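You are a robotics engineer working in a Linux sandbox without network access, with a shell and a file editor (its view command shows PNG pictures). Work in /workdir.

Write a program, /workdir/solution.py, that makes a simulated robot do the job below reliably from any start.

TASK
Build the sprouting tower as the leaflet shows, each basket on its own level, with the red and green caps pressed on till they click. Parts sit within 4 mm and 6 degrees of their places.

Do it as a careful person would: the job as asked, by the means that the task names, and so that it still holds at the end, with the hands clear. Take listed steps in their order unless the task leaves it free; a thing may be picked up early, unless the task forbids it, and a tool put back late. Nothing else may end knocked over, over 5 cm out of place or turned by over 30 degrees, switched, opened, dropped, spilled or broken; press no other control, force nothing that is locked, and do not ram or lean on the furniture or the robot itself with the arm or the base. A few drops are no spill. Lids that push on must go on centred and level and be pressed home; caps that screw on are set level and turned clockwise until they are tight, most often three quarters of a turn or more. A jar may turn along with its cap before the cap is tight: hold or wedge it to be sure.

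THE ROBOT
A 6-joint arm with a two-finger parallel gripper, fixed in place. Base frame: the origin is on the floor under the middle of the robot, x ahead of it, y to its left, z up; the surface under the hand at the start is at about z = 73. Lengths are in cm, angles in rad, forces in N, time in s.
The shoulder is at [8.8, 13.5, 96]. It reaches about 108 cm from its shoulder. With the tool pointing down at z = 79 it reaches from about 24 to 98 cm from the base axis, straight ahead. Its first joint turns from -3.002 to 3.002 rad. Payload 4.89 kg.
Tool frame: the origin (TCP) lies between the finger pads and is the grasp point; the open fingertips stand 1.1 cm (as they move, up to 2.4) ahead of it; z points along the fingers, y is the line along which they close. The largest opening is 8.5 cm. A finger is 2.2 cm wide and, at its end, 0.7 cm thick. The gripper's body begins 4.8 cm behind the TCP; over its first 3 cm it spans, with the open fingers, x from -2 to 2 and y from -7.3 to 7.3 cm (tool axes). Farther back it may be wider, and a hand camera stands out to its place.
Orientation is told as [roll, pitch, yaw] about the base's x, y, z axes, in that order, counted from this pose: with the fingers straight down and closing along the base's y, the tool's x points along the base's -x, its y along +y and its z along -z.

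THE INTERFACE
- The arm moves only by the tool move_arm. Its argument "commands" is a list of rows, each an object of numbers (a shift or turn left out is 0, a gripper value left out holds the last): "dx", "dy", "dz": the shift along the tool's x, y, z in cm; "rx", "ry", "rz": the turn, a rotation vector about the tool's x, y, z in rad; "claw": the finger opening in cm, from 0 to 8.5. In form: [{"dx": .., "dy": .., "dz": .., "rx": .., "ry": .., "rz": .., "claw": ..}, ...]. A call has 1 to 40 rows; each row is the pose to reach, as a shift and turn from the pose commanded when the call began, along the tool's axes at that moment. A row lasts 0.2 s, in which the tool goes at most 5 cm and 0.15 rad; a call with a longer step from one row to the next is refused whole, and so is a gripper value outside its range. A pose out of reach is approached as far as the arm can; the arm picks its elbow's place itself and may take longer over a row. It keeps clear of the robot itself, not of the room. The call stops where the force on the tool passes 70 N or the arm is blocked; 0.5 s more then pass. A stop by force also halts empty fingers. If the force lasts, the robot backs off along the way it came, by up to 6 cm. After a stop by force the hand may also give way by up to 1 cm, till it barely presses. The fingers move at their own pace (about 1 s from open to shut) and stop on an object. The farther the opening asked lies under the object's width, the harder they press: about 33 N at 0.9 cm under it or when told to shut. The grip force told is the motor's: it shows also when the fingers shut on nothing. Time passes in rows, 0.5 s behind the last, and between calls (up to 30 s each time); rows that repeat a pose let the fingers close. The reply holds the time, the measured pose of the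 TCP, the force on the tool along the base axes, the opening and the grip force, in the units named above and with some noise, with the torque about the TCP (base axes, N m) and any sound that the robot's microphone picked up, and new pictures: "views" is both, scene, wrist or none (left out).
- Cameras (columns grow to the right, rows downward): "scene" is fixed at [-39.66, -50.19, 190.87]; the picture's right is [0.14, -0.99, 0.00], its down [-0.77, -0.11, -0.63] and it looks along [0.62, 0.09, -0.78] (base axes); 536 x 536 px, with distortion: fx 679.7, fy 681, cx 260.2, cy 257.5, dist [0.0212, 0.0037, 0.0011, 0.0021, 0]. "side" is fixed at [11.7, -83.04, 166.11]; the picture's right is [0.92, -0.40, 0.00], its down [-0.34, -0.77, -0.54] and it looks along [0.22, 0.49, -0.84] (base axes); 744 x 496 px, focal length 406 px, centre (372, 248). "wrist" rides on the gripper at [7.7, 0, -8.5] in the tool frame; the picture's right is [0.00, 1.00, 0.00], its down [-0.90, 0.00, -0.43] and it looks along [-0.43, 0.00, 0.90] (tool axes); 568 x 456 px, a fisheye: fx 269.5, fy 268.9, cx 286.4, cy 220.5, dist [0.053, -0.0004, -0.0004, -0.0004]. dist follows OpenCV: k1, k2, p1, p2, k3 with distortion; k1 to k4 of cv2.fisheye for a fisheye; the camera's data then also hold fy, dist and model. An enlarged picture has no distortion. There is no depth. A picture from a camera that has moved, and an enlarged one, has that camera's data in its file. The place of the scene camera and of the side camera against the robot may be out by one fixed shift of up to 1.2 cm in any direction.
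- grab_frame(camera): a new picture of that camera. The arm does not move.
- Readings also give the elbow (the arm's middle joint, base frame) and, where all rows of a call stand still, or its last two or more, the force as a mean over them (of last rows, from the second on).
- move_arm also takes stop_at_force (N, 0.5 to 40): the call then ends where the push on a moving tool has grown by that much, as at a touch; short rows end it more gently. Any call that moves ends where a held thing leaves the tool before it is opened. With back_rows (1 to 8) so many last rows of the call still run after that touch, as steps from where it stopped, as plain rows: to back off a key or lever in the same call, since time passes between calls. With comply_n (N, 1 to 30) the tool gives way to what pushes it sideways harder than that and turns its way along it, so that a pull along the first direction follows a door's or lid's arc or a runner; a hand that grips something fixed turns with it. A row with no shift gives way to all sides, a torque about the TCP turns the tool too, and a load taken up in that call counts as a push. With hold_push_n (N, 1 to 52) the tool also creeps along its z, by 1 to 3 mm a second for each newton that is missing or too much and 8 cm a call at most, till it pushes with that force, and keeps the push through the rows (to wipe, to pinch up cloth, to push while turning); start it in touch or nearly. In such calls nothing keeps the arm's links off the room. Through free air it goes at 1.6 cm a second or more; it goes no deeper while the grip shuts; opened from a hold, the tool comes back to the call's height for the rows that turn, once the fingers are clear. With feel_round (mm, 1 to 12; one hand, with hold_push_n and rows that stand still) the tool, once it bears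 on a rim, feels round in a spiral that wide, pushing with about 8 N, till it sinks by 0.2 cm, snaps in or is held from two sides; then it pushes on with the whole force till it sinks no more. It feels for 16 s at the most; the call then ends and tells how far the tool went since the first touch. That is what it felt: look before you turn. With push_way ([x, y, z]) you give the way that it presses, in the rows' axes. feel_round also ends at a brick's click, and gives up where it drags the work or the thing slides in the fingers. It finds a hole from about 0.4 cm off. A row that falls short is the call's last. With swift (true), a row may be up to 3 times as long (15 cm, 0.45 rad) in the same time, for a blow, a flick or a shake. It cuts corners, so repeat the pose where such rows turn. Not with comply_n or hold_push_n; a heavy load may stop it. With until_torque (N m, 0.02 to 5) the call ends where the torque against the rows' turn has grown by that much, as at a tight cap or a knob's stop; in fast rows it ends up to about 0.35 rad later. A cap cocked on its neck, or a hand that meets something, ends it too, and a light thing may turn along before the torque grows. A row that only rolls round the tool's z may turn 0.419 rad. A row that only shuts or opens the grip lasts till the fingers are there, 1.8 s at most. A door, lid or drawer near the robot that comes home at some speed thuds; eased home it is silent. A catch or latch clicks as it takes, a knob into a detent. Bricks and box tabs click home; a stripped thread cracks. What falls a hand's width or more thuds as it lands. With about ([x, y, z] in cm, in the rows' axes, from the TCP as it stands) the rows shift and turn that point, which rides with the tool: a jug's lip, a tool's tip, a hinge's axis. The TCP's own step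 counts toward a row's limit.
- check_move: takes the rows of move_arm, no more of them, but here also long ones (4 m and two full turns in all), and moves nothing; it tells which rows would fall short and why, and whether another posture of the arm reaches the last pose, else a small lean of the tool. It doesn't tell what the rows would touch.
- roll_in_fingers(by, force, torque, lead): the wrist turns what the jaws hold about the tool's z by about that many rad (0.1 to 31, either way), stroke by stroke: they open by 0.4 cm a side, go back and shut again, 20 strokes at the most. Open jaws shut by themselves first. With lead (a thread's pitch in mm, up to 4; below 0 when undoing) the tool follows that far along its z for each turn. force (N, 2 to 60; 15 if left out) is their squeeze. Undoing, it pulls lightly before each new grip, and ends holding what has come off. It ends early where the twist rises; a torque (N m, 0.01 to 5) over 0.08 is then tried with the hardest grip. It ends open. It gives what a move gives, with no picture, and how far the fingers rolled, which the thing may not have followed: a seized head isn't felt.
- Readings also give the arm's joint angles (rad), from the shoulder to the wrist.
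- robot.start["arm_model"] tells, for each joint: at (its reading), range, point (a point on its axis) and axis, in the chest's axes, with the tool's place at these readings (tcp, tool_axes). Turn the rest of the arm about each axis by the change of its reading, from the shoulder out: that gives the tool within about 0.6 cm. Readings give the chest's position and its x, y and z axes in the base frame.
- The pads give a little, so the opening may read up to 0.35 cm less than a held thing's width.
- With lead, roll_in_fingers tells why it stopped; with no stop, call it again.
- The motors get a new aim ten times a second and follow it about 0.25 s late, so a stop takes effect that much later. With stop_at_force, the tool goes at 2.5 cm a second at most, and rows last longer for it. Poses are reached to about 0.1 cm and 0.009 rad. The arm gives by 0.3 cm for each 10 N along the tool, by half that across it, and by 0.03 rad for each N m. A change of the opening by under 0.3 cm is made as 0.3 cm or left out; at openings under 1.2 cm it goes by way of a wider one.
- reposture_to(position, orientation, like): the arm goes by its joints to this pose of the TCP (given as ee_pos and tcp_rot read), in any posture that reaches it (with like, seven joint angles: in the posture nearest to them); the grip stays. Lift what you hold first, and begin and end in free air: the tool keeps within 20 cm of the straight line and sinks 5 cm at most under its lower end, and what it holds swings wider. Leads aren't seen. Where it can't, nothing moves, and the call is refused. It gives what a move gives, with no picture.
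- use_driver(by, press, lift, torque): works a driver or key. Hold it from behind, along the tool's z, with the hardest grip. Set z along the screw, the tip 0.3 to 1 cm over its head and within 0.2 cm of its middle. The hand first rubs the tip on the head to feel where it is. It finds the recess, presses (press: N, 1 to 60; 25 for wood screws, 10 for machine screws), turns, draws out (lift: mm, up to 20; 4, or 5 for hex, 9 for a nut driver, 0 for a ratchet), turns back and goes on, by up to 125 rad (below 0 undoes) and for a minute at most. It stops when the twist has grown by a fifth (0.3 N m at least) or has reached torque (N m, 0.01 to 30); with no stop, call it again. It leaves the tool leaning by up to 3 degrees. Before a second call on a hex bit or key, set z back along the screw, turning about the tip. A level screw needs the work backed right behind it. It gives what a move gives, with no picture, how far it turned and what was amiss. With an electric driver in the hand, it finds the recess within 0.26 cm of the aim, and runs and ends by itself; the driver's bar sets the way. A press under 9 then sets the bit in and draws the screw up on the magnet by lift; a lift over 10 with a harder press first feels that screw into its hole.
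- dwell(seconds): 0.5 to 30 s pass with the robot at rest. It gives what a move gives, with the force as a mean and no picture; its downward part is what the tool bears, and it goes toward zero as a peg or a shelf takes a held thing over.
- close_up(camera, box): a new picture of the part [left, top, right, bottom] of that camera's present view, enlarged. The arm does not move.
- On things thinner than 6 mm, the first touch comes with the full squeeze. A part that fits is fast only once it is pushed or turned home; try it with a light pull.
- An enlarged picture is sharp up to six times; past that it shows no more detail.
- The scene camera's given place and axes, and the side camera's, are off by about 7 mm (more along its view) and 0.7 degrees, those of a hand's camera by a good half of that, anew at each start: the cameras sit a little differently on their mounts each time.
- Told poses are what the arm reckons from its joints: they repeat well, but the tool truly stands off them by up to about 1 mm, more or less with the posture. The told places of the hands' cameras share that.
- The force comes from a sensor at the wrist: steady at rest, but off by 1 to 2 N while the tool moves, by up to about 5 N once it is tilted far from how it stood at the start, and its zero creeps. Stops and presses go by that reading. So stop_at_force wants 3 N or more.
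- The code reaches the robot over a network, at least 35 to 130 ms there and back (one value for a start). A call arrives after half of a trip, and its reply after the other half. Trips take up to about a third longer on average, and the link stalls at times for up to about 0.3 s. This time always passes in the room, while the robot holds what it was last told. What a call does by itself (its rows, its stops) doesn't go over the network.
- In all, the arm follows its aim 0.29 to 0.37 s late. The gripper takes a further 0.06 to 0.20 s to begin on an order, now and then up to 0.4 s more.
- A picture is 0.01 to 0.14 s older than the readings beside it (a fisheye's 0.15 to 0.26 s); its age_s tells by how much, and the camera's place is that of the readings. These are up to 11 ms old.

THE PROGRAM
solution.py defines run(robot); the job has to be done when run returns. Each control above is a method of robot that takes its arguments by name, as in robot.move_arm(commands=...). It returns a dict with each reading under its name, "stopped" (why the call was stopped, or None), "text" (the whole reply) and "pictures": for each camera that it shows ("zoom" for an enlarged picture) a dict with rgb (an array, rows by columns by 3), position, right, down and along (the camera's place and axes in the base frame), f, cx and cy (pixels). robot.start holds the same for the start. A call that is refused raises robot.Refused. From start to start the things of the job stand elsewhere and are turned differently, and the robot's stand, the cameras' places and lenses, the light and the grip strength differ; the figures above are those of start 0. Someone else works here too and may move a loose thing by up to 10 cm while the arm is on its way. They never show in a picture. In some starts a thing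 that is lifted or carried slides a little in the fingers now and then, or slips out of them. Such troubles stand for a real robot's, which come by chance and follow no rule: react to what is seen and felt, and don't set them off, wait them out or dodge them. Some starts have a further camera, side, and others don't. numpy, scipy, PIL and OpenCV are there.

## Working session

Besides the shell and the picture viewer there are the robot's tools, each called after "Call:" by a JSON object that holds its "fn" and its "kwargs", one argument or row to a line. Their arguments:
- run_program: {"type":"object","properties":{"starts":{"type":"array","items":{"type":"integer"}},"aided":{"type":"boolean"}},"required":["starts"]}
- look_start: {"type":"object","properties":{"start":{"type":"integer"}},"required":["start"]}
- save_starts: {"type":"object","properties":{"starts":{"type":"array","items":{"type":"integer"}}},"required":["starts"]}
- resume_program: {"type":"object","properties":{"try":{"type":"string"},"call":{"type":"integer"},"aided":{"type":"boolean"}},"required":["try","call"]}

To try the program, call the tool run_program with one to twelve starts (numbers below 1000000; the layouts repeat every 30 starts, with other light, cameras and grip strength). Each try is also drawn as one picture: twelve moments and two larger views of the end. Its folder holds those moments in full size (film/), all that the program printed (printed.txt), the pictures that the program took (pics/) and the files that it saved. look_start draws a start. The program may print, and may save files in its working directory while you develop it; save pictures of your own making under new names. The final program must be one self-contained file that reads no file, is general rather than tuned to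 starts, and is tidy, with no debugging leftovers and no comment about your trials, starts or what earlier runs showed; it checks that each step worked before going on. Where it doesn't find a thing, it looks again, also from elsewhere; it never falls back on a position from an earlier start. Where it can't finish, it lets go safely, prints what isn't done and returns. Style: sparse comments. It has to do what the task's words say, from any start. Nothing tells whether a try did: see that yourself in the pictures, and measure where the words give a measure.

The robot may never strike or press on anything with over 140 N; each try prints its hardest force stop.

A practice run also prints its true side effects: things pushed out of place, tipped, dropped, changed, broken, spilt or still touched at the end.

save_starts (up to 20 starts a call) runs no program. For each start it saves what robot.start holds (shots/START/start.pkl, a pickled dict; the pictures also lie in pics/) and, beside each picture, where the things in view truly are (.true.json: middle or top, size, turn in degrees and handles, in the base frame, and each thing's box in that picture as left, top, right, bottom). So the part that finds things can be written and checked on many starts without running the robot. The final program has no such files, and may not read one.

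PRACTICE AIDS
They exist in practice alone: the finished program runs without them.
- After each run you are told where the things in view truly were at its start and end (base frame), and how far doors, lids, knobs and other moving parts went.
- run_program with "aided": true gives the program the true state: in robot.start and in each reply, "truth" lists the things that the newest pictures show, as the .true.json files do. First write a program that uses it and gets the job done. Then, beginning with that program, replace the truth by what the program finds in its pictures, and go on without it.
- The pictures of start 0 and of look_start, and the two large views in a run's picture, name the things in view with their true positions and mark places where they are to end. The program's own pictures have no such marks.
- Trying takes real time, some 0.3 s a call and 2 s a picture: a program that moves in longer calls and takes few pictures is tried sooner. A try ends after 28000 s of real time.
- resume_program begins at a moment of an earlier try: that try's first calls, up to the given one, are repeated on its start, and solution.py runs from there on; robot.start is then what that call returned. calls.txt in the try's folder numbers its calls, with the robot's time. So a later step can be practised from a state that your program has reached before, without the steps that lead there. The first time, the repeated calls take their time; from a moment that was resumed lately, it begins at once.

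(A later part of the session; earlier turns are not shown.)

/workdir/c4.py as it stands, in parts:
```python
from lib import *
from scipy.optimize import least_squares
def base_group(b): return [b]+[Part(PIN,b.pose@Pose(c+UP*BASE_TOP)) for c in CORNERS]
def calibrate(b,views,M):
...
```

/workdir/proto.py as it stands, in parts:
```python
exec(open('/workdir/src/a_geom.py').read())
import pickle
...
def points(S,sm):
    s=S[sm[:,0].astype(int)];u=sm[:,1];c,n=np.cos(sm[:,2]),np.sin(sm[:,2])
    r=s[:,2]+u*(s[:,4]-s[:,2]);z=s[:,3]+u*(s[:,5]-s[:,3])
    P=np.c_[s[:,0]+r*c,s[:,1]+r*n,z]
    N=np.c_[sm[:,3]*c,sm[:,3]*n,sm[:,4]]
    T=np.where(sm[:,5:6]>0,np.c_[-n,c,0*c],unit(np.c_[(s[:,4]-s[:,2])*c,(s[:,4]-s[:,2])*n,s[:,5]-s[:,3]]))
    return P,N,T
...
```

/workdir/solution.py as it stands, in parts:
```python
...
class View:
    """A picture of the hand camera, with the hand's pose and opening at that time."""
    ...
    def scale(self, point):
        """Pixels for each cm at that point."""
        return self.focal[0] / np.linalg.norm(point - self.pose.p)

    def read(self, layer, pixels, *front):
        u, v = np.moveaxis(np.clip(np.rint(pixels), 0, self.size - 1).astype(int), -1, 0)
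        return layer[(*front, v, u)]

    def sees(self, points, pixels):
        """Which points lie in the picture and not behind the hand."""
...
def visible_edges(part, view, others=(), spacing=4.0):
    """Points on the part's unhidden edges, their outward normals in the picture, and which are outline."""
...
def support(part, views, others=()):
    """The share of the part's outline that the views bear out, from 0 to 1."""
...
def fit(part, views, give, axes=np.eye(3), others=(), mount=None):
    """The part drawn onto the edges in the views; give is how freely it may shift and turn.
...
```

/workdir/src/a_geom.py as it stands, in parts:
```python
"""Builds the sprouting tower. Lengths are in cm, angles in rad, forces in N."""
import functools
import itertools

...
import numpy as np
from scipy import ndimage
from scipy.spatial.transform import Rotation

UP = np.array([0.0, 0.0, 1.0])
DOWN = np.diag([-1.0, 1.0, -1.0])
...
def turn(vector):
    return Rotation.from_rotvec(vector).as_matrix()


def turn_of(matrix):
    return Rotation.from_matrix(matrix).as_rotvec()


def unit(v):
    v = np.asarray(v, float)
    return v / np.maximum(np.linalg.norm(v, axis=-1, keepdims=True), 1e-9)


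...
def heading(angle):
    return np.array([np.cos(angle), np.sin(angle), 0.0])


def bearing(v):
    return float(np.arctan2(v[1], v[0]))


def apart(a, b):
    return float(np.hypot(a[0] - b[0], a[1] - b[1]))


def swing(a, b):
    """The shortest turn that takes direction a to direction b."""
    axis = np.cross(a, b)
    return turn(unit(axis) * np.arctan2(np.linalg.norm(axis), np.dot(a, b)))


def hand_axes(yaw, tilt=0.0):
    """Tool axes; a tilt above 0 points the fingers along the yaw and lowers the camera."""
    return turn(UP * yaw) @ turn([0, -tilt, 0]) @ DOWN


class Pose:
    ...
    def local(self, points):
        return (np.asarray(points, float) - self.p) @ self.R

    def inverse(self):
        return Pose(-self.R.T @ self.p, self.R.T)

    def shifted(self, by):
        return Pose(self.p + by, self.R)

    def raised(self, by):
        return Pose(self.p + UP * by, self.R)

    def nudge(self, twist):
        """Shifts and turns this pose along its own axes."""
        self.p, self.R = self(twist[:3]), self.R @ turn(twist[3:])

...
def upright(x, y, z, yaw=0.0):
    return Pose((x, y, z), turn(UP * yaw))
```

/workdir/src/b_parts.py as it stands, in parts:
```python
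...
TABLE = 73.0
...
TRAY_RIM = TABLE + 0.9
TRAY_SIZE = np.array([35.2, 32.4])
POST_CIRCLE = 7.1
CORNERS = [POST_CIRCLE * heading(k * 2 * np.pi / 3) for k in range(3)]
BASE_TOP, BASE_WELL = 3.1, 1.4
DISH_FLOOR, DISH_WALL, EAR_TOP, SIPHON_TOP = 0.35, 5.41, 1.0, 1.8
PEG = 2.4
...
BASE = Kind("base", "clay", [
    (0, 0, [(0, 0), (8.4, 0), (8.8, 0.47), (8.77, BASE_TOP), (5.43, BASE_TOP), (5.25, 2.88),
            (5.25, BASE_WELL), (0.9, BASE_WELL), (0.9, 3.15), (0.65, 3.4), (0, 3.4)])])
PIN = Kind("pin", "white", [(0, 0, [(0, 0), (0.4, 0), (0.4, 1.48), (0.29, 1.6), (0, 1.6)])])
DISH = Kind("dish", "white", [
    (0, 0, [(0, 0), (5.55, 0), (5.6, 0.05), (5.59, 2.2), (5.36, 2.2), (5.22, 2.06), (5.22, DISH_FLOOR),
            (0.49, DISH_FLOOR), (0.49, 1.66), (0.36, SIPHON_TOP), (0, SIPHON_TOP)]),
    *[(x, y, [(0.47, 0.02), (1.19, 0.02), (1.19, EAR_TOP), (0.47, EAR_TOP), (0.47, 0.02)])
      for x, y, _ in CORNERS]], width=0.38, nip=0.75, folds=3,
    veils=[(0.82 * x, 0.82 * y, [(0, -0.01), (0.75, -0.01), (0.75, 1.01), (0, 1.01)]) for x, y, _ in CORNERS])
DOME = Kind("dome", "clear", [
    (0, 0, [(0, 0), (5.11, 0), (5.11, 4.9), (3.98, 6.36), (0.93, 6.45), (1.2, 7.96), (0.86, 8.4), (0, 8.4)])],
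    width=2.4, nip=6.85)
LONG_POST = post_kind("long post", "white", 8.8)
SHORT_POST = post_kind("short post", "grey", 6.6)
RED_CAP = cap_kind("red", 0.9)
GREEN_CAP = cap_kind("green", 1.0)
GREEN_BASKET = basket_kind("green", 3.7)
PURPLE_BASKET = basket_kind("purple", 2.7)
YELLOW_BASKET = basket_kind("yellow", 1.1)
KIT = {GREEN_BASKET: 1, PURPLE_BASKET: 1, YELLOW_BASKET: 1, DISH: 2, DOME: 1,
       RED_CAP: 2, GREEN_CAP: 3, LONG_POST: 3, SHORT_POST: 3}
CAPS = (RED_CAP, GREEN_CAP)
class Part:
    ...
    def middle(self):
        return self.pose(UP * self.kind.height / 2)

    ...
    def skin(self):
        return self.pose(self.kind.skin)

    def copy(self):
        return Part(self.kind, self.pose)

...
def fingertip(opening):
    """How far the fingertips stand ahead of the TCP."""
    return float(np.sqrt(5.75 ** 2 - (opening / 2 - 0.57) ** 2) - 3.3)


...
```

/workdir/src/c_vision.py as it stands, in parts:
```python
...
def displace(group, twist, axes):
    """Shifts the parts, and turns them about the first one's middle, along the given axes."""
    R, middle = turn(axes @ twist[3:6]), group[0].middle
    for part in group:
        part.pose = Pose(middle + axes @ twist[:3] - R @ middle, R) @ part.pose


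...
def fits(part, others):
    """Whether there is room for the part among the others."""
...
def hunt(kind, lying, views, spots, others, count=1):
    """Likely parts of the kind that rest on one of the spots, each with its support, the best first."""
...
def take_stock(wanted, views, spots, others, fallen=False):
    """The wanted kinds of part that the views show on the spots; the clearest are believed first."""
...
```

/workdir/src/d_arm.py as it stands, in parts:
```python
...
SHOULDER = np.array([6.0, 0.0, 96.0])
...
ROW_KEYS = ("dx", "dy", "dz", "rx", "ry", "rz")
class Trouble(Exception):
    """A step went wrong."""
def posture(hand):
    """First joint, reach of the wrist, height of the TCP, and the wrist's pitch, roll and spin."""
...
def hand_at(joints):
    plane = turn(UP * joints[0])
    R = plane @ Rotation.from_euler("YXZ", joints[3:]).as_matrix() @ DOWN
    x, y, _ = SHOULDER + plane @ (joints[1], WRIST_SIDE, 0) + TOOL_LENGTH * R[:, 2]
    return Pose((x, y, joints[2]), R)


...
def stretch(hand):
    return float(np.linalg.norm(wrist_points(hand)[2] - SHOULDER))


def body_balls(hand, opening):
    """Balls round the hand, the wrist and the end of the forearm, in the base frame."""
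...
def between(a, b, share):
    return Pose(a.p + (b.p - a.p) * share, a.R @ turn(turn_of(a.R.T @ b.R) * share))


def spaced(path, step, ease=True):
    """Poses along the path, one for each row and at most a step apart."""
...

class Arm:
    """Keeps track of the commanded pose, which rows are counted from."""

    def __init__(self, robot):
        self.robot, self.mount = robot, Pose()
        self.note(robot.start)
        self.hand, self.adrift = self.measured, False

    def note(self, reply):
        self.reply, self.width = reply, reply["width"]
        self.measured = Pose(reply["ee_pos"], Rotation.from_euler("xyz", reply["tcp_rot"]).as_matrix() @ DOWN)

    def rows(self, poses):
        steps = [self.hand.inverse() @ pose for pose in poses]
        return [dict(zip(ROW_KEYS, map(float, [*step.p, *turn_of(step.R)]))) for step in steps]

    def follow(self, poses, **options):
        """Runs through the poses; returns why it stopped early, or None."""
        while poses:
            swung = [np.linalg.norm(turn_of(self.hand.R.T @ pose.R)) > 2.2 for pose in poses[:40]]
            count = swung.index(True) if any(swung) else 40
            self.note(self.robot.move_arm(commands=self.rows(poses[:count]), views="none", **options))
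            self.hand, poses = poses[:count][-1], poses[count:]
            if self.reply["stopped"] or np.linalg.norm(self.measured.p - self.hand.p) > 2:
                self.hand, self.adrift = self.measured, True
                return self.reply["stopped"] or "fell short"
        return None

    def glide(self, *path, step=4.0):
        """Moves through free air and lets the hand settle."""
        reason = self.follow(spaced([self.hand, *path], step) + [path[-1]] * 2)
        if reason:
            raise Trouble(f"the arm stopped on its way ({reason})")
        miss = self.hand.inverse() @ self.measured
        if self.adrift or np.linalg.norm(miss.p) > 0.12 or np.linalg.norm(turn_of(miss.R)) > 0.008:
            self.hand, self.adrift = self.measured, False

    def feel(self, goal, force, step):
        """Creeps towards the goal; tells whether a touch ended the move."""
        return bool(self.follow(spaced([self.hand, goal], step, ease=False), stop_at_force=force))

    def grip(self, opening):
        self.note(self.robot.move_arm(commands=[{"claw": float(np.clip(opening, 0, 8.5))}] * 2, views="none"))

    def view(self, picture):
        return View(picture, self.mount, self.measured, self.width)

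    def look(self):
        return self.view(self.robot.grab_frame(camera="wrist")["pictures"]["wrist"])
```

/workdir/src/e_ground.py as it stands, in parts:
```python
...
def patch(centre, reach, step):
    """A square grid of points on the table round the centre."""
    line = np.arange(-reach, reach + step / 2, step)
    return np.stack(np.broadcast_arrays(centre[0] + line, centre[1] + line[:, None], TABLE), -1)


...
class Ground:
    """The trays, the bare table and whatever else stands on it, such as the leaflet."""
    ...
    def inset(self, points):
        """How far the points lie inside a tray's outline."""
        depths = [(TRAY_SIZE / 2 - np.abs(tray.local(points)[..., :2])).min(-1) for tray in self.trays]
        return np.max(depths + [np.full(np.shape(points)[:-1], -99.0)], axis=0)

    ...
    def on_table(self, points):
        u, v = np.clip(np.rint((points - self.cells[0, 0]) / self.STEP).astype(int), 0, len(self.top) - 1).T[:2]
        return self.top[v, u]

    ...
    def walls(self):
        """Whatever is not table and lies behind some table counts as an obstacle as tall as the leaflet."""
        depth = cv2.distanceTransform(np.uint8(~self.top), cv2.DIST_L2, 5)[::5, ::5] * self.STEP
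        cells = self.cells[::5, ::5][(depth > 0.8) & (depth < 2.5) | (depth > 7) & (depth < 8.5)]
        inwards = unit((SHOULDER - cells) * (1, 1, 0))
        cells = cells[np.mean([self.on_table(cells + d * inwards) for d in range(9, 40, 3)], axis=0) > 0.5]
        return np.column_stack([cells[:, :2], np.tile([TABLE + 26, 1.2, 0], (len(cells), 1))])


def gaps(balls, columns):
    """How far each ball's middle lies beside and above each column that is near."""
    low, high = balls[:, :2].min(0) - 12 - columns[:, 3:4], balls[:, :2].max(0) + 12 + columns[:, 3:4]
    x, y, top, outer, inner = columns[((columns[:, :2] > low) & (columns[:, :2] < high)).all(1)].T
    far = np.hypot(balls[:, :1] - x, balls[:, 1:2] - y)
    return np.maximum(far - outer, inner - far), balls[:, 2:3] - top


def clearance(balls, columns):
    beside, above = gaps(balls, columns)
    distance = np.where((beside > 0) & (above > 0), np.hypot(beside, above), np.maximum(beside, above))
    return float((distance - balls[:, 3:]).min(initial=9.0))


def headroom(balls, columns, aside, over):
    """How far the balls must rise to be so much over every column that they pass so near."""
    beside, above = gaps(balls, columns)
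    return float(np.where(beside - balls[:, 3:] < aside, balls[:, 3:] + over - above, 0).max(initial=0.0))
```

```bash
cd /workdir && python - <<'E'
s=open('src/e_ground.py').read()
i=s.index('        depth = cv2.distanceTransform'); j=s.index('def gaps(')
s=s[:i]+'''        depth = cv2.distanceTransform(np.uint8(~self.top), cv2.DIST_L2, 5)[::6, ::6] * self.STEP
        cells, depth = (layer[(depth > 0.6) & (depth < 8)] for layer in (self.cells[::6, ::6], depth))
        inwards = unit((SHOULDER - cells) * (1, 1, 0))
        behind = np.mean([self.on_table(cells + d * inwards) for d in range(9, 40, 3)], axis=0) > 0.5
        tops = np.minimum(TABLE + 3 + 4 * depth, LEAFLET_TOP)
        return np.column_stack([cells[:, :2], tops, np.tile([1.1, 0], (len(cells), 1))])[behind]


'''+s[j:]
open('src/e_ground.py','w').write(s)
s=open('src/b_parts.py').read()
s=s.replace('TRAY_SIZE = np.array([35.2, 32.4])\n','TRAY_SIZE = np.array([35.2, 32.4])\nLEAFLET_TOP = TABLE + 26\n')
open('src/b_parts.py','w').write(s)
s=open('src/a_geom.py').read()
s=s.replace('from scipy import ndimage\n','from scipy.optimize import least_squares\n').replace('import functools\n','import copy\nimport functools\n')
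open('src/a_geom.py','w').write(s)
s=open('src/d_arm.py').read()
i=s.index('class Arm:')
s=s[:i]+'''class Arm:
    """Keeps track of the commanded pose, which rows are counted from."""

    def __init__(self, robot):
        self.robot, self.mount = robot, Pose()
        self.note(robot.start)
        self.hand, self.adrift = self.measured, False
        self.first_view = self.view(robot.start["pictures"]["wrist"])
        self.eye = self.measured.inverse() @ self.first_view.told

    def note(self, reply):
        self.reply, self.width = reply, reply["width"]
        self.measured = Pose(reply["ee_pos"], Rotation.from_euler("xyz", reply["tcp_rot"]).as_matrix() @ DOWN)

    def rows(self, poses):
        steps = [self.hand.inverse() @ pose for pose in poses]
        return [dict(zip(ROW_KEYS, map(float, [*step.p, *turn_of(step.R)]))) for step in steps]

    def reaches(self, goal):
        a, b = posture(self.hand), posture(goal.raised(12))
        path = [hand_at(a + (b - a) * share).raised(4) for share in (0.25, 0.5, 0.75)] + [goal.raised(12), goal]
        text = self.robot.check_move(commands=self.rows(path))["text"]
        return "row 4" not in text and "row 5" not in text

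    def follow(self, poses, **options):
        """Runs through the poses; returns why it stopped early, or None."""
        while poses:
            swung = [np.linalg.norm(turn_of(self.hand.R.T @ pose.R)) > 2.2 for pose in poses[:40]]
            count = swung.index(True) if any(swung) else 40
            self.note(self.robot.move_arm(commands=self.rows(poses[:count]), views="none", **options))
            self.hand, poses = poses[:count][-1], poses[count:]
            if self.reply["stopped"] or np.linalg.norm(self.measured.p - self.hand.p) > 2:
                self.hand, self.adrift = self.measured, True
                return self.reply["stopped"] or "it fell short"
        return None

    def glide(self, *path, step=4.0):
        """Moves through free air and lets the hand settle."""
        reason = self.follow(spaced([self.hand, *path], step) + [path[-1]] * 2)
        if reason:
            raise Trouble(f"the arm stopped on its way: {reason}")
        astray = self.adrift or np.linalg.norm(self.measured.p - self.hand.p) > 0.15
        self.hand, self.adrift = between(self.hand, self.measured, 1.0 if astray else 0.4), False

    def feel(self, goal, force, slow):
        """Goes down to the goal, its last stretch slowly; tells whether a touch ended the move."""
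        brake = goal.raised(min(slow, self.hand.p[2] - goal.p[2]))
        poses = spaced([self.hand, brake], 0.5, ease=False) + spaced([brake, goal], 0.15, ease=False)
        return bool(self.follow(poses, stop_at_force=force))

    def grip(self, opening):
        self.note(self.robot.move_arm(commands=[{"claw": float(np.clip(opening, 0, 8.5))}] * 2, views="none"))

    def view(self, picture):
        return View(picture, self.mount, self.measured, self.width)

    def look(self):
        return self.view(self.robot.grab_frame(camera="wrist")["pictures"]["wrist"])

    def zoom(self, points):
        """An enlarged picture that takes in the points."""
        lens = copy.copy(self.first_view)
        lens.told = self.measured @ self.eye
        pixels = np.clip(lens.pixels(points), 20, lens.size - 20)
        side = int(np.clip(np.ptp(pixels, axis=0).max() * 1.05 + 30, 100, 380))
        left, top = np.clip((pixels.min(0) + pixels.max(0) - side) // 2, 0, lens.size - side)
        box = [int(left), int(top), int(left + side), int(top + side)]
        return self.view(self.robot.close_up(camera="wrist", box=box)["pictures"]["zoom"])


'''
open('src/d_arm.py','w').write(s)
E
cat > src/f_bench.py <<'E'
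# ---------------------------------------------------------------- knowing the bench

def base_with_pins(pose):
    return [Part(BASE, pose)] + [Part(PIN, pose @ Pose(corner + UP * BASE_TOP)) for corner in CORNERS]


def lid(centre, top, inner=0.0):
    """A column that stands for everything not yet known beyond a distance from the centre."""
    return np.array([[centre[0], centre[1], top, 300.0, inner]])


class Bench:
    """Where everything is, and how the hand gets about among it."""

    def __init__(self, robot):
        self.arm = Arm(robot)
        self.loose, self.tower, self.lost = [], [], []
        self.held = self.ground = None
        self.scenery = lid(SHOULDER, LEAFLET_TOP)

    @property
    def parts(self):
        return self.loose + self.tower

    def columns(self, skip=None):
        return np.vstack([self.scenery] + [part.columns() for part in self.parts if part is not skip])

    def balls(self, hand):
        balls = body_balls(hand, self.arm.width)
        if self.held:
            balls = np.vstack([balls, np.pad(hand(self.held.skin), ((0, 0), (0, 1)))])
        return balls

    def travel(self, goal):
        """Goes to the goal over everything in the way, rising and sinking straight at the ends."""
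        a, b = posture(self.arm.hand), posture(goal)
        count = 2 + int(max(apart(self.arm.hand.p, goal.p) / 2.5, np.abs(b - a)[3:].max() / 0.12))
        poses, columns = [hand_at(joints) for joints in np.linspace(a, b, count)], self.columns()
        least = np.array([pose.p[2] + headroom(self.balls(pose), columns, 3.0, 2.5) for pose in poses])
        heights = least.copy()
        for i, j in itertools.combinations(range(count), 2):
            heights[i:j + 1] = np.maximum(heights[i:j + 1], np.linspace(least[i], least[j], j - i + 1))
        self.arm.glide(*[pose.raised(height - pose.p[2]) for pose, height in zip(poses, heights)], goal,
                       step=3.0 if self.held else 4.0)

    def hover(self, point, height, spin=0.0):
        """Holds the camera at that height over the point, or higher if something is in the way."""
        axes = hand_axes(bearing(point - SHOULDER) + spin)
        hand = Pose((point[0], point[1], height) - axes @ self.arm.eye.p, axes)
        for _ in range(30):
            hand = hand.raised(headroom(self.balls(hand), self.columns(), 2.0, 2.0))
            if stretch(hand.raised(3)) < 78:
                break
            hand = hand.shifted(-2 * unit((hand.p - SHOULDER) * (1, 1, 0)))
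        self.travel(hand)

    def look_down(self, point, height, spin=0.0):
        self.hover(point, height, spin)
        return self.arm.look()

    def find_base(self):
        view, outward = self.arm.first_view, bearing(self.arm.hand.p - SHOULDER)
        for angle in [*sorted(np.arange(-1.8, 1.0, 0.55), key=lambda angle: abs(angle + 0.4)), outward]:
            hits = hunt(BASE, False, [view], patch(view.pose.p, 60, 0.8).reshape(-1, 3), [])
            if hits and hits[0][0] > 0.55:
                return hits[0][1]
            view = self.look_down(SHOULDER + 48 * heading(angle), TABLE + 41)
        raise Trouble("the base is nowhere to be seen")

    def calibrate(self, base, views):
        """Finds how the camera sits on the hand, and the base with its pins, from views of the base."""
        sightings = []
        for view in views:
            trial = base.copy()
            if locate([trial], [view], [1.8, 1.8, 1.0, 0, 0, 0]) > 0.7:
                sightings.append((view.told, view.pose.local(trial.pose.p)))

        def misses(x):
            mount = self.arm.mount @ Pose(x[:3], turn(x[3:6]))
            return np.r_[np.ravel([(told @ mount)(point) - (*x[6:], TABLE) for told, point in sightings]) / 0.05,
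                         x[:3] / 0.5, x[3:6] / 0.008]

        if len(sightings) < 4:
            raise Trouble("the base was not seen clearly")
        x = least_squares(misses, np.r_[np.zeros(6), base.pose.p[:2]], loss="soft_l1").x
        self.arm.mount.nudge(x[:6])
        trials = [base_with_pins(upright(*x[6:], TABLE, yaw)) for yaw in np.arange(0, 2 * np.pi / 3, 0.02)]
        self.tower = max(trials, key=lambda group: support(group[1:], views[-2:]))
        fit(self.tower, views, [0.3, 0.3, 0, 0, 0, 0.05], mount=self.arm.mount)
        if support(self.tower, views) < 0.65:
            raise Trouble("the views of the base do not agree")

    def survey(self):
        self.scenery = lid(SHOULDER, LEAFLET_TOP)
        base = self.find_base()
        azimuth, far = bearing(base.pose.p - SHOULDER), apart(base.pose.p, SHOULDER)
        views = [self.look_down(SHOULDER + (far - 2) * heading(azimuth + angle), TABLE + 41) for angle in (0.42, -0.42, 0)]
        hits = hunt(BASE, False, views[-1:], patch(base.pose.p, 14, 0.6).reshape(-1, 3), [])
        if not hits:
            raise Trouble("the base was not found again")
        base, close = hits[0][1], []
        self.scenery = np.vstack([lid(base.pose.p, LEAFLET_TOP, 19), lid(base.pose.p, TABLE + 12)])
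        for spin, height, ahead, aside in ((0, 28, 9, 0), (1.5, 24, 3, -3), (-1.5, 24, 3, -3)):
            shift = turn(UP * (azimuth + spin)) @ (ahead, aside * np.sign(spin), 0)
            self.hover(base.pose.p - shift, TABLE + height, spin)
            close.append(self.arm.zoom(base.skin))
        self.calibrate(base, views + close)
        base = self.tower[0]
        self.ground = Ground(views, base)
        self.scenery = np.vstack([self.ground.columns, lid(base.pose.p, TABLE + 12)])
        for tray in self.ground.trays:
            outward = turn(UP * bearing(tray.p - SHOULDER))
            views += [self.look_down(tray.p + outward @ (-7, aside, 0), TABLE + 31) for aside in (-8, 8)]
        self.ground = Ground(views, base)
        self.scenery = self.ground.columns
        self.loose, self.lost = [], [kind for kind, count in KIT.items() for _ in range(count)]
        spots = self.ground.spots(base.pose.p, self.ground.REACH)
        self.take_in(views, spots[self.ground.inset(spots) > -12], False)

    def take_in(self, views, spots, fallen=True):
        for part in take_stock(self.lost, views, spots, self.parts, fallen):
            self.lost.remove(part.kind)
            self.loose.append(part)

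    def refresh(self):
        """Checks that the loose parts in view are where they were, and follows those that are not."""
        view = self.arm.look()
        for part in list(self.loose):
            if view.sees(part.skin, view.pixels(part.skin)).mean() < 0.8 or view.scale(part.middle) < 6:
                continue
            others = [other for other in self.parts if other is not part]
            if locate([part.copy()], [view], [0.4, 0.4, 0, 0, 0, 0], others=others) < 0.4:
                lying = part.pose.lean > 1
                for score, hit in hunt(part.kind, lying, [view], self.ground.spots(part.middle, 12), others)[:1]:
                    if score > 0.7 and fits(hit, others):
                        part.pose = hit.pose

    def search(self, kind, near):
        """Looks for a part that has gone astray, first near a place and then all over the bench."""
        places = [(near, 16)] + [(place.p, 30) for place in [self.tower[0].pose, *self.ground.trays]]
        places += [(place + 24 * heading(angle), 22) for place, _ in places[1:] for angle in np.arange(4) * np.pi / 2 + 0.8]
        for centre, reach in places:
            if kind not in self.lost:
                return
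            if self.ground.on_table(centre) and 25 < apart(centre, SHOULDER) < 110:
                outward = turn(UP * bearing(centre - SHOULDER))
                views = [self.look_down(centre + outward @ (-6, aside, 0), TABLE + 31) for aside in (-7, 7)]
                self.take_in(views, self.ground.spots(centre, reach))


E
cat > src/g_task.py <<'E'
# ---------------------------------------------------------------- the job

YAWS = np.arange(24) * np.pi / 12


def leaflet_steps():
    """Each part in its turn, with its seat over the base and how far it slides on to it."""
    steps, level = [(GREEN_BASKET, UP * BASE_WELL, 2.0)], BASE_TOP
    for post, basket in ((LONG_POST, PURPLE_BASKET), (SHORT_POST, YELLOW_BASKET)):
        steps += [(post, corner + UP * level, 1.6 if post is LONG_POST else 1.4) for corner in CORNERS]
        level += post.height - PEG
        floor = UP * (level + DISH_FLOOR)
        steps += [(DISH, UP * level, PEG), (RED_CAP, floor, 1.45), (basket, floor, 2.4)]
        level += EAR_TOP
    return steps + [(DOME, floor, 5.6)] + [(GREEN_CAP, corner + UP * level, 1.4) for corner in CORNERS]


class Grip:
    def __init__(self, hand, width, cost=0.0, spare=1.6):
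        self.hand, self.width, self.cost, self.opening = hand, width, cost, width + spare


def pinch(point, axes, width, back=0.0):
    """The hand with its fingertips so far past the point."""
    return Pose(point - axes[:, 2] * (fingertip(width) - back), axes)


def upright_grips(part):
    kind, pose = part.kind, part.pose
    if kind is DISH:
        return [Grip(pinch(pose(DISH_WALL * heading(side) + UP * kind.nip), hand_axes(pose.yaw + side + flip), kind.width),
                     kind.width, spare=spare, cost=2 - spare)
                for side in np.pi * np.array([1 / 3, 1, 5 / 3]) for flip in (-np.pi / 2, np.pi / 2) for spare in (1.6, 1.0)]
    tilts = (0, 0.2, 0.35, 0.5, -0.25) if kind in (LONG_POST, SHORT_POST) else (0,)
    return [Grip(pinch(pose(UP * (kind.nip + 1.2)), hand_axes(yaw, tilt), kind.width, 1.2), kind.width, 5 * abs(tilt))
            for yaw in YAWS for tilt in tilts]


def lying_grip(part, tilt, flip, spare):
    """Across a lying part, the fingers pointing down and, by the tilt, towards its foot."""
    kind, toward = part.kind, bearing(-part.pose.axis)
    axes = hand_axes(toward + np.pi, -tilt) if flip else hand_axes(toward, tilt)
    along = 0.2 + 1.1 * np.cos(tilt) if kind in CAPS else kind.nip + 0.3
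    tips = part.pose(UP * along) + UP * (0.25 + 1.1 * abs(np.sin(tilt)) - kind.radius)
    return Grip(pinch(tips, axes, kind.width), kind.width, 2 - spare, spare)


class Builder(Bench):
    def effort(self, hand, opening, columns):
        """How awkward a pose of the hand is; infinite if it cannot be had."""
        spin, reach = abs(posture(hand)[5]), stretch(hand)
        if spin > 2.85 or not 24 < reach < 80 or stretch(hand.raised(14)) > 80.3:
            return np.inf
        balls = body_balls(hand, opening)
        room = clearance(balls, columns)
        if room < 0.1 or (balls[:, 2] - balls[:, 3] < self.ground.height(balls[:, :3])).any():
            return np.inf
        return 1.5 * max(2.0 - room, 0) ** 2 + 0.12 * spin ** 2 + 0.1 * max(34 - reach, 0)

    def ranked(self, grips, skip=None):
        """The grips that can be had, the handiest first."""
        columns, now = self.columns(skip), self.arm.hand
        costs = [grip.cost + self.effort(grip.hand, grip.opening, columns)
                 + 0.15 * np.linalg.norm(turn_of(now.R.T @ grip.hand.R)) for grip in grips]
        for index in np.argsort(costs)[:10]:
            if np.isfinite(costs[index]) and self.arm.reaches(grips[index].hand):
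                yield grips[index]

    def study(self, part, views):
        """Fits a loose part to close views."""
        others = [other for other in self.parts if other is not part]
        lying = abs(part.pose.lean - np.pi / 2) < 0.7
        trials = [part.copy() for _ in range(1 + (lying and part.kind in CAPS))]
        displace(trials[1:] or [part.copy()], np.r_[np.zeros(5), np.pi], np.eye(3))
        spin = 0.4 if lying else 0.1 if part.kind.folds else 0
        scores = [locate([trial], views, [0.7, 0.7, 0.3, 0, 0, spin], others=others) for trial in trials]
        if max(scores) < 0.55:
            self.loose.remove(part)
            self.lost.append(part.kind)
            raise Trouble(f"the {part.kind.name} is not where it was")
        part.pose = trials[int(np.argmax(scores))].pose
        floor = self.ground.height(part.middle)
        if not lying and abs(part.pose.p[2] - floor) < 0.4:
            eye = views[-1].pose.p
            part.pose = part.pose.shifted((part.middle - eye) * (floor - part.pose.p[2]) / (part.middle - eye)[2])

    def peek_pose(self, grip, part):
        hand = grip.hand.raised(2)
        return hand.raised(headroom(body_balls(hand, grip.opening), part.columns(), 2.0, 1.5))

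    def pick(self, part, choose, views=()):
        """Takes hold of the part with the grip that choose() gives, after a close look from just above."""
        grip = choose()
        for _ in range(4):
            peek = self.peek_pose(grip, part)
            self.arm.grip(grip.opening)
            self.travel(peek)
            before = part.middle
            self.refresh()
            if apart(before, part.middle) < 1:
                self.study(part, [*views, self.arm.zoom(part.skin)])
            else:
                views = ()
            grip = choose()
            if apart(grip.hand.p, peek.p) < 0.9 and np.linalg.norm(turn_of(peek.R.T @ grip.hand.R)) < 0.3:
                break
        else:
            raise Trouble(f"the {part.kind.name} does not hold still")
        if abs(grip.opening - self.arm.width) > 0.3:
            self.arm.grip(grip.opening)
        self.arm.glide(grip.hand.raised(peek.p[2] - grip.hand.p[2]))
        if self.arm.feel(grip.hand, 5, 0.8) and self.arm.hand.p[2] > grip.hand.p[2] + 0.35:
            raise Trouble(f"the fingers met something over the {part.kind.name}")
        self.arm.grip(grip.width - 0.9)
        if abs(self.arm.width - grip.width + 0.1) > 0.45:
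            self.arm.grip(grip.opening)
            raise Trouble(f"the fingers missed the {part.kind.name}")
        self.loose.remove(part)
        self.held = Part(part.kind, grip.hand.inverse() @ part.pose).copy()
        self.held.pose = self.held.pose.shifted(UP * (self.arm.hand.p[2] - grip.hand.p[2]))
        self.held_width = self.arm.width
        self.arm.glide(self.arm.hand.raised(3))
        return grip

    def first(self, options, trouble):
        for option in options:
            return option
        raise Trouble(trouble)

    def let_go(self):
        part = Part(self.held.kind, self.arm.measured @ self.held.pose)
        self.arm.grip(self.held_width + 1.0)
        self.held = None
        return part

    def clear_spots(self, skip):
        """Places on the trays with much room round them."""
        spots = self.ground.spots(self.tower[0].pose.p, self.ground.REACH, 2.0)
        spots = spots[self.ground.inset(spots) > 4]
        columns = np.vstack([part.columns() for part in self.parts if part is not skip])
        room = (np.hypot(*(spots[:, None] - columns[:, :3]).T[:2]) - columns[:, 3:4]).min(0)
        far = np.hypot(*(spots - SHOULDER).T[:2])
        merit = np.minimum(room, 9) - 0.15 * np.abs(far - 60) - 0.06 * np.hypot(*(spots - skip.middle).T[:2])
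        chosen = []
        for spot in spots[np.argsort(-merit)][room[np.argsort(-merit)] > 3.5]:
            if len(chosen) < 4 and all(apart(spot, other) > 7 for other in chosen):
                chosen.append(spot)
        return chosen

    def stand_up(self, part):
        """Takes a lying part with the hand tilted, and tilts the hand the other way to stand it on its foot."""
        self.hover(part.middle - 2 * unit((part.middle - SHOULDER) * (1, 1, 0)), TABLE + 18)
        self.refresh()
        views = [self.arm.zoom(part.skin)]
        self.study(part, views)
        spots = self.clear_spots(part)

        def stands(held, width):
            grips = []
            for spot, yaw, lean in itertools.product(spots, YAWS[::2], (0, 0.12) if part.kind in CAPS else (0,)):
                hand = upright(*spot, yaw) @ held.inverse()
                pose = Pose(spot + UP * lean * part.kind.radius, turn(lean * unit(np.cross(hand.axis, -UP)))) @ upright(0, 0, 0, yaw)
                grips.append(Grip(pose @ held.inverse(), width, 8 * lean + 0.02 * apart(spot, part.middle), 1.0))
            return self.ranked(grips, part)

        def choose():
            grips = [lying_grip(part, tilt, flip, spare) for tilt in (0.55, 0.7, 0.85, 0.95) for flip in (0, 1) for spare in (1.6, 0.9)]
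            return self.first((grip for grip in self.ranked(grips, part)
                               if next(stands(grip.hand.inverse() @ part.pose, grip.width), None)), "no grip")

        grip = self.pick(part, choose, views)
        stand = self.first(stands(self.held.pose, grip.width), "no place")
        self.travel(stand.hand.raised(3))
        self.arm.feel(stand.hand.raised(-0.2), 4, 1.0)
        part = self.let_go()
        part.pose = upright(*part.middle[:2], self.ground.height(part.middle))
        self.loose.append(part)
        self.arm.glide(self.arm.hand.raised(4), step=1.5)
        return part

    def mates(self, kind, seat):
        """The parts that a part at this seat goes on to."""
        if kind is DISH:
            return self.tower[-3:]
        return [max((part for part in self.tower if part.kind not in CAPS and apart(part.pose.p, seat.p) < 1
                     and part.kind not in (GREEN_BASKET, PURPLE_BASKET, YELLOW_BASKET)), key=lambda part: part.pose.p[2])]

    def place(self, offset, depth):
        kind, base = self.held.kind, self.tower[0]
        turns = np.arange(3) * 2 * np.pi / 3 if kind.folds else YAWS
        grips = []
        for yaw in turns:
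            pose = base.pose @ upright(*offset, yaw)
            hand = pose @ self.held.pose.inverse()
            grips.append(Grip(hand, self.held_width, 0.15 * max(9 - apart(hand(self.arm.eye.p), base.pose.p), 0), 1.0))
        hand = self.first(self.ranked(grips), "no way to the seat").hand
        seat = hand @ self.held.pose
        away = unit((seat.p - hand(self.arm.eye.p)) * (1, 1, 0))
        self.travel(hand.shifted(UP * (depth + 1.5) + away * (1.8 if kind.slender else 3.0)))
        part, mates = Part(kind, self.arm.measured @ self.held.pose), self.mates(kind, seat)
        near = np.vstack([mate.skin for mate in mates])
        near = near[(near[:, 2] > seat.p[2] - 1.2) & (np.hypot(*(near - seat.p).T[:2]) < (6 if kind is RED_CAP else kind.radius + 3))]
        view = self.arm.zoom(np.vstack([part.skin[part.skin[:, 2] < part.pose.p[2] + 7], near]))
        if locate([part], [view], [0.3, 0.2, 0.3, 0.01, 0.04, 0.03 if kind.folds else 0], self.arm.measured.R, self.tower) < 0.5:
            raise Trouble("the held part is not seen")
        self.held.pose = self.arm.measured.inverse() @ part.pose
        copies = [mate.copy() for mate in mates]
        others = [part] + [other for other in self.tower if other not in mates]
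        if locate(copies, [view], [0.3, 0.3, 0, 0, 0, 0.02 if kind is DISH else 0], others=others) < 0.4:
            raise Trouble("the seat is not seen")
        seat = copies[0].pose @ mates[0].pose.inverse() @ seat
        if not kind.folds:
            seat = Pose(seat.p, swing(part.pose.axis, UP) @ part.pose.R)
        hand = seat @ self.held.pose.inverse()
        self.arm.glide(hand.raised(depth + 1.5), hand.raised(depth + 0.6), step=1.5)
        self.arm.feel(hand.raised(-0.3), 5, depth + 0.8)
        gap = self.arm.measured.p[2] - hand.p[2]
        print("gap", round(gap, 2))
        if kind in CAPS:
            self.arm.follow(spaced([self.arm.hand, hand.raised(-1.3)], 0.1, ease=False), stop_at_force=40)
            self.arm.follow([self.arm.hand.raised(0.05)])
        elif gap > 0.4:
            raise Trouble("not seated")
        self.let_go()
        part = Part(kind, seat)
        self.arm.glide(self.peek_pose(Grip(self.arm.hand, self.held_width, spare=1.0), part), step=2.0)
        trial = part.copy()
        score = locate([trial], [self.arm.zoom(part.skin)], [0.3, 0.3, 0.3, 0.05, 0.05, 0.05 if kind.folds else 0], others=self.tower)
        print("check", score, trial.pose.p - seat.p, trial.pose.lean)
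        self.tower.append(Part(kind, base.pose @ upright(*offset)))

    def step(self, kind, offset, depth):
        part = min((part for part in self.loose if part.kind is kind), key=lambda part: apart(part.middle, SHOULDER))
        if part.pose.lean > 0.5:
            part = self.stand_up(part)
        self.pick(part, lambda: self.first(self.ranked(upright_grips(part), part), "no grip"))
        self.place(offset, depth)

    def build(self):
        self.survey()
        for step in leaflet_steps():
            self.step(*step)


def run(robot):
    Builder(robot).build()
E
cat > src/z_dev.py <<'E'


# ================================================================ development only
import pickle, time, os, traceback
np.set_printoptions(precision=2, suppress=True, linewidth=200)
DEV = dict(n=0, b=None, views=[], k=0, t=time.time())
def log(*a): print(f"[{DEV['n']}]", *a)
class Spy:
    def __init__(s, robot): s.r = robot; s.start = robot.start; s.Refused = robot.Refused
    def __getattr__(s, name):
        f = getattr(s.r, name)
        def call(**kw):
            r = f(**kw); DEV['n'] += 1
            if name == 'check_move':
                if 'every row' not in r['text']: log('check', r['text'][:130])
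            elif name not in ('grab_frame', 'close_up'):
                extra = [l for l in r['text'].split('\n') if l.split(':')[0] not in ('time','ee_pos','tcp_rot','force','wrist_torque','width','finger_force','joint angles','elbow','chest position','chest axes','mean force','truth')]
                rows = kw.get('commands', [{}])
                if extra or r['stopped'] or len(kw) > 2 or 'claw' in rows[0]:
                    log(name[:4], {k: v for k, v in kw.items() if k not in ('commands', 'views')} or rows[0].get('claw', ''), 't', r['time'], np.array(r['ee_pos']), 'F', r['force'], 'w', r['width'], r['finger_force'], ' | '.join(extra)[:200])
            return r
        return call
_view = Arm.view
def view(s, pic):
    v = _view(s, pic); v.call = DEV['n']; v.drawn = []; v.rgb = pic['rgb']; flush(); DEV['views'].append(v)
    with open('views.pkl', 'ab') as f: pickle.dump((v.call, s.measured.p, s.measured.R, s.width, s.mount.p, s.mount.R), f)
    return v
Arm.view = view
def flush():
    for v in DEV['views']:
        if v.drawn:
            im = (255 * (v.rgb[..., ::-1] / 255.) ** .75).astype(np.uint8).copy()
            for px, o in v.drawn:
                for (a, b), oo in zip(px, o): cv2.circle(im, (int(round(a)), int(round(b))), 1, (0, 0, 255) if oo else (255, 128, 0), -1)
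            cv2.putText(im, str(v.call), (4, 18), 0, .6, (0, 255, 255), 2); cv2.imwrite(f'o{v.call:04d}.jpg', im)
    DEV['views'].clear()
_locate = locate
def locate(group, views, spread, axes=np.eye(3), others=()):
    import sys
    who = sys._getframe(1).f_code.co_name; p0 = group[0].pose
    sc = _locate(group, views, spread, axes, others)
    if who not in ('hunt', 'refresh', 'calibrate'):
        log(' fit', who, group[0].kind.name, len(group), f'{sc:.2f}', group[0].pose.p, 'd', (group[0].pose.p - p0.p) @ axes, (turn_of(group[0].pose.R @ p0.R.T) @ axes * 57.3).round(1), 'view', views[-1].call)
        for v in views[-1:]:
            for p in group:
                pts, n, o = visible_edges(p, v, [*group, *others], 9.); px = v.pixels(pts); k = v.sees(pts, px); v.drawn.append((px[k], o[k]))
    elif who == 'refresh' and sc < .5: log(' refresh', group[0].kind.name, f'{sc:.2f}', p0.p)
    return sc
def trace(cls, name, after=None):
    f = getattr(cls, name)
    def g(s, *a, **k):
        try: r = f(s, *a, **k)
        except Trouble as e:
            if not hasattr(e, 'seen'): e.seen = 1; log('TROUBLE in', name, e)
            raise
        if after: after(s, r, *a)
        return r
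    setattr(cls, name, g)
def dump(s):
    P = lambda L: [(p.kind.name, p.pose.p, p.pose.R) for p in L]
    return dict(loose=P(s.loose), tower=P(s.tower), lost=[k.name for k in s.lost], mount=(s.arm.mount.p, s.arm.mount.R), trays=[(t.p, t.R) for t in s.ground.trays], top=np.packbits(s.ground.top), cols=s.ground.columns, c=s.ground.cells[230, 230], eye=(s.arm.eye.p, s.arm.eye.R))
def restore(s, d):
    K = {k.name: k for k in [*KIT, BASE, PIN]}; P = lambda L: [Part(K[n], Pose(p, R)) for n, p, R in L]
    s.loose, s.tower, s.lost = P(d['loose']), P(d['tower']), [K[n] for n in d['lost']]
    s.arm.mount.p, s.arm.mount.R = d['mount']; g = s.ground = Ground.__new__(Ground); s.arm.eye = Pose(*d['eye'])
    g.cells = patch(d['c'], g.REACH, g.STEP); n = len(g.cells); g.top = np.unpackbits(d['top'])[:n * n].reshape(n, n) > 0
    g.trays = [Pose(*t) for t in d['trays']]; s.scenery = g.columns = d['cols']
def save(s, *a):
    pickle.dump(dump(s), open(f"state{DEV['n']:04d}.pkl", 'wb')); log('=== state saved; tower', len(s.tower) - 4, s.tower[-1].kind.name, 'real', round(time.time() - DEV['t']), 'sim', s.arm.reply['time'])
def surveyed(s, *a):
    log('mount', s.arm.mount.p, turn_of(s.arm.mount.R) * 100, 'base', s.tower[0].pose.p, round(s.tower[0].pose.yaw, 3), 'lost', [k.name for k in s.lost]); save(s)
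trace(Builder, 'survey', surveyed); trace(Builder, 'step', save)
trace(Builder, 'pick', lambda s, g, *a: log('picked', a[0].kind.name, 'posture', posture(g.hand), 'stretch', round(stretch(g.hand))))
for _n in ('place', 'stand_up', 'travel', 'study'): trace(Builder, _n)
RESUME = None
_run = run
def run(robot):
    spy = Spy(robot)
    if RESUME:
        src = pickle.loads(RESUME[0]); DEV['n'] = RESUME[1]
        spy.start = dict(robot.start, pictures=robot.grab_frame(camera='wrist')['pictures']); DEV['n'] += 1
        Builder.survey = lambda s: restore(s, src)
        _steps = leaflet_steps(); globals()['leaflet_steps'] = lambda: _steps[len(src['tower']) - 4:RESUME[2]]
    try: _run(spy)
    except Exception: print(traceback.format_exc()[-900:])
    flush(); print('real', round(time.time() - DEV['t']))
E
cat > build.py <<'E'
import sys,glob,re
# build.py [final] | build.py resume <state file> [last step]
fs=sorted(glob.glob('/workdir/src/[a-z]_*.py'))
if sys.argv[1:2]==['final']: fs=fs[:-1]
s=''.join(open(f).read() for f in fs)
if sys.argv[1:2]==['resume']:
    s=s.replace('RESUME = None',f"RESUME = ({open(sys.argv[2],'rb').read()!r}, {int(re.findall('state([0-9]+)',sys.argv[2])[0])}, {sys.argv[3] if len(sys.argv)>3 else None})")
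open('/workdir/solution.py','w').write(s); compile(s,'s','exec')
E
python build.py && python -c "import solution"
```

```text
(no output)
```

Call:
{"fn": "run_program", "kwargs": {
  "starts": [0]
}}

```text
start 0: the program ran to its end; ended at 224 s after 120 calls; force stops 0; side effects: none; picture: runs/006_start0/film.png
truly, at the start (base frame, cm): sprouting tower base middle [46.5, -30.9, 75.3], turned 13.0 degrees; wheatgrass basket middle [28.4, -71.6, 76.3], turned 178.0 degrees; long post middle [54.2, -9.8, 79.1], turned -133.0 degrees; long post middle [58.1, -13.6, 79.1], turned -133.0 degrees; long post middle [57.9, -5.8, 79.1], turned -133.0 degrees; sprouting dish middle [70.8, -0.8, 74.6], turned -133.0 degrees; red cabbage basket middle [29.2, -45.2, 76.3], turned 150.0 degrees; short post middle [88.8, -11.0, 78.0], turned -133.0 degrees; short post middle [84.9, -7.2, 78.0], turned -133.0 degrees; short post middle [85.1, -15.0, 78.0], turned -133.0 degrees; sprouting dish middle [72.7, -20.5, 74.6], turned -133.0 degrees; wheat grain basket middle [39.9, -57.7, 76.3], turned -136.0 degrees; clear dome middle [14.1, -51.3, 77.7], turned -61.0 degrees; siphon cap middle [14.3, -64.4, 74.4], turned 109.0 degrees; siphon cap middle [44.3, -48.5, 73.9], turned 35.0 degrees; post cap middle [9.9, -61.4, 74.5], turned -124.0 degrees
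truly, at the end (base frame, cm): sprouting tower base middle [46.5, -30.9, 75.3], turned 13.0 degrees; wheatgrass basket middle [46.4, -30.9, 77.2], turned 176.0 degrees; long post middle [44.8, -24.0, 81.8], turned -151.0 degrees; long post middle [53.3, -32.9, 81.8], turned 164.0 degrees; long post middle [41.3, -35.8, 81.8], turned -146.0 degrees; sprouting dish middle [47.7, -31.3, 86.1], turned -107.0 degrees; red cabbage basket middle [29.2, -45.2, 76.3], turned 150.0 degrees; short post middle [88.8, -11.0, 78.0], turned -133.0 degrees; short post middle [84.9, -7.2, 78.0], turned -133.0 degrees; short post middle [85.1, -15.0, 78.0], turned -133.0 degrees; sprouting dish middle [72.7, -20.5, 74.6], turned -133.0 degrees; wheat grain basket middle [39.9, -57.7, 76.3], turned -136.0 degrees; clear dome middle [14.1, -51.3, 77.7], turned -61.0 degrees; siphon cap middle [14.3, -64.4, 74.4], turned 109.0 degrees; siphon cap middle [44.3, -48.5, 73.9], turned 35.0 degrees; post cap middle [9.9, -61.4, 74.5], turned -124.0 degrees
-0.5, 0.8] w 0.41 29.8 joints allow a turn about the tool's z of: [2.967, -2.967] | stopped in row 23: the force on the tool changed by as much as was asked; the commanded pose now lies on the row's line, as far along as th
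gap 0.03
[109] move 1.41 t 211.6 [ 50.34 -27.29  88.18] F [0.1, -0.2, 0.2] w 1.4 0.0 joints allow a turn about the tool's z of: [2.967, -2.967]
[110] move  t 213.7 [ 50.3  -27.25  91.03] F [0.1, -0.1, -0.1] w 1.4 0.0 joints allow a turn about the tool's z of: [2.967, -2.967]
[111]  fit place dish 1 0.94 [ 46.45 -30.91  84.99] d [-0.01  0.03  0.09] [ 0.  -0.  -0.2] view 111
check 0.9436687738752322 [-0.01  0.03  0.09] 0.0007444304407039217
[111] === state saved; tower 5 dish real 226 sim 213.7
[112] move  t 217.4 [ 47.89 -53.07  82.61] F [0.3, 0.0, 0.5] w 1.4 0.1 joints allow a turn about the tool's z of: [3.142, -2.793]
[114]  fit study red cap 1 0.70 [ 44.94 -49.56  73.73] d [ 0.05 -0.01 -0.13] [ 0.   0.  -0.9] view 114
[114]  fit study red cap 1 0.46 [ 43.59 -47.61  73.94] d [ 0.09 -0.01  0.08] [ 0.   0.  -0.6] view 114
[117] move 3.4000000000000004 t 219.9 [ 47.89 -53.06  82.61] F [0.2, 0.3, 0.6] w 3.4 0.0 joints allow a turn about the tool's z of: [3.142, -2.793]
[118] move  t 223.3 [ 43.64 -47.56  78.71] F [-0.2, -1.5, 0.7] w 3.4 0.0 joints allow a turn about the tool's z of: [3.142, -2.793]
[120]  fit study red cap 1 0.52 [ 44.95 -49.55  73.79] d [0.01 0.01 0.06] [-0.  -0.   0.3] view 120
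[120]  fit study red cap 1 0.44 [ 43.6 -47.6  74. ] d [ 0.01 -0.02  0.27] [0.  0.  0.4] view 120
[120] TROUBLE in study the red cap is not where it was
ine 1234, in build
    self.step(*step)
    ~~~~~~~~~^^^^^^^
  File "solution.py", line 1290, in g
    try: r = f(s, *a, **k)
             ~^^^^^^^^^^^^
  File "solution.py", line 1227, in step
    part = self.stand_up(part)
  File "solution.py", line 1290, in g
    try: r = f(s, *a, **k)
             ~^^^^^^^^^^^^
  File "solution.py", line 1163, in stand_up
    grip = self.pick(part, choose, views)
  File "solution.py", line 1290, in g
    try: r = f(s, *a, **k)
             ~^^^^^^^^^^^^
  File "solution.py", line 1093, in pick
    self.study(part, [*views, self.arm.zoom(part.skin)])
    ~~~~~~~~~~^^^^^^^^^^^^^^^^^^^^^^^^^^^^^^^^^^^^^^^^^^
  File "solution.py", line 1290, in g
    try: r = f(s, *a, **k)
             ~^^^^^^^^^^^^
  File "solution.py", line 1072, in study
    raise Trouble(f"the {part.kind.name} is not where it was")
<run_path>.Trouble: the red cap is not where it was

real 236
```

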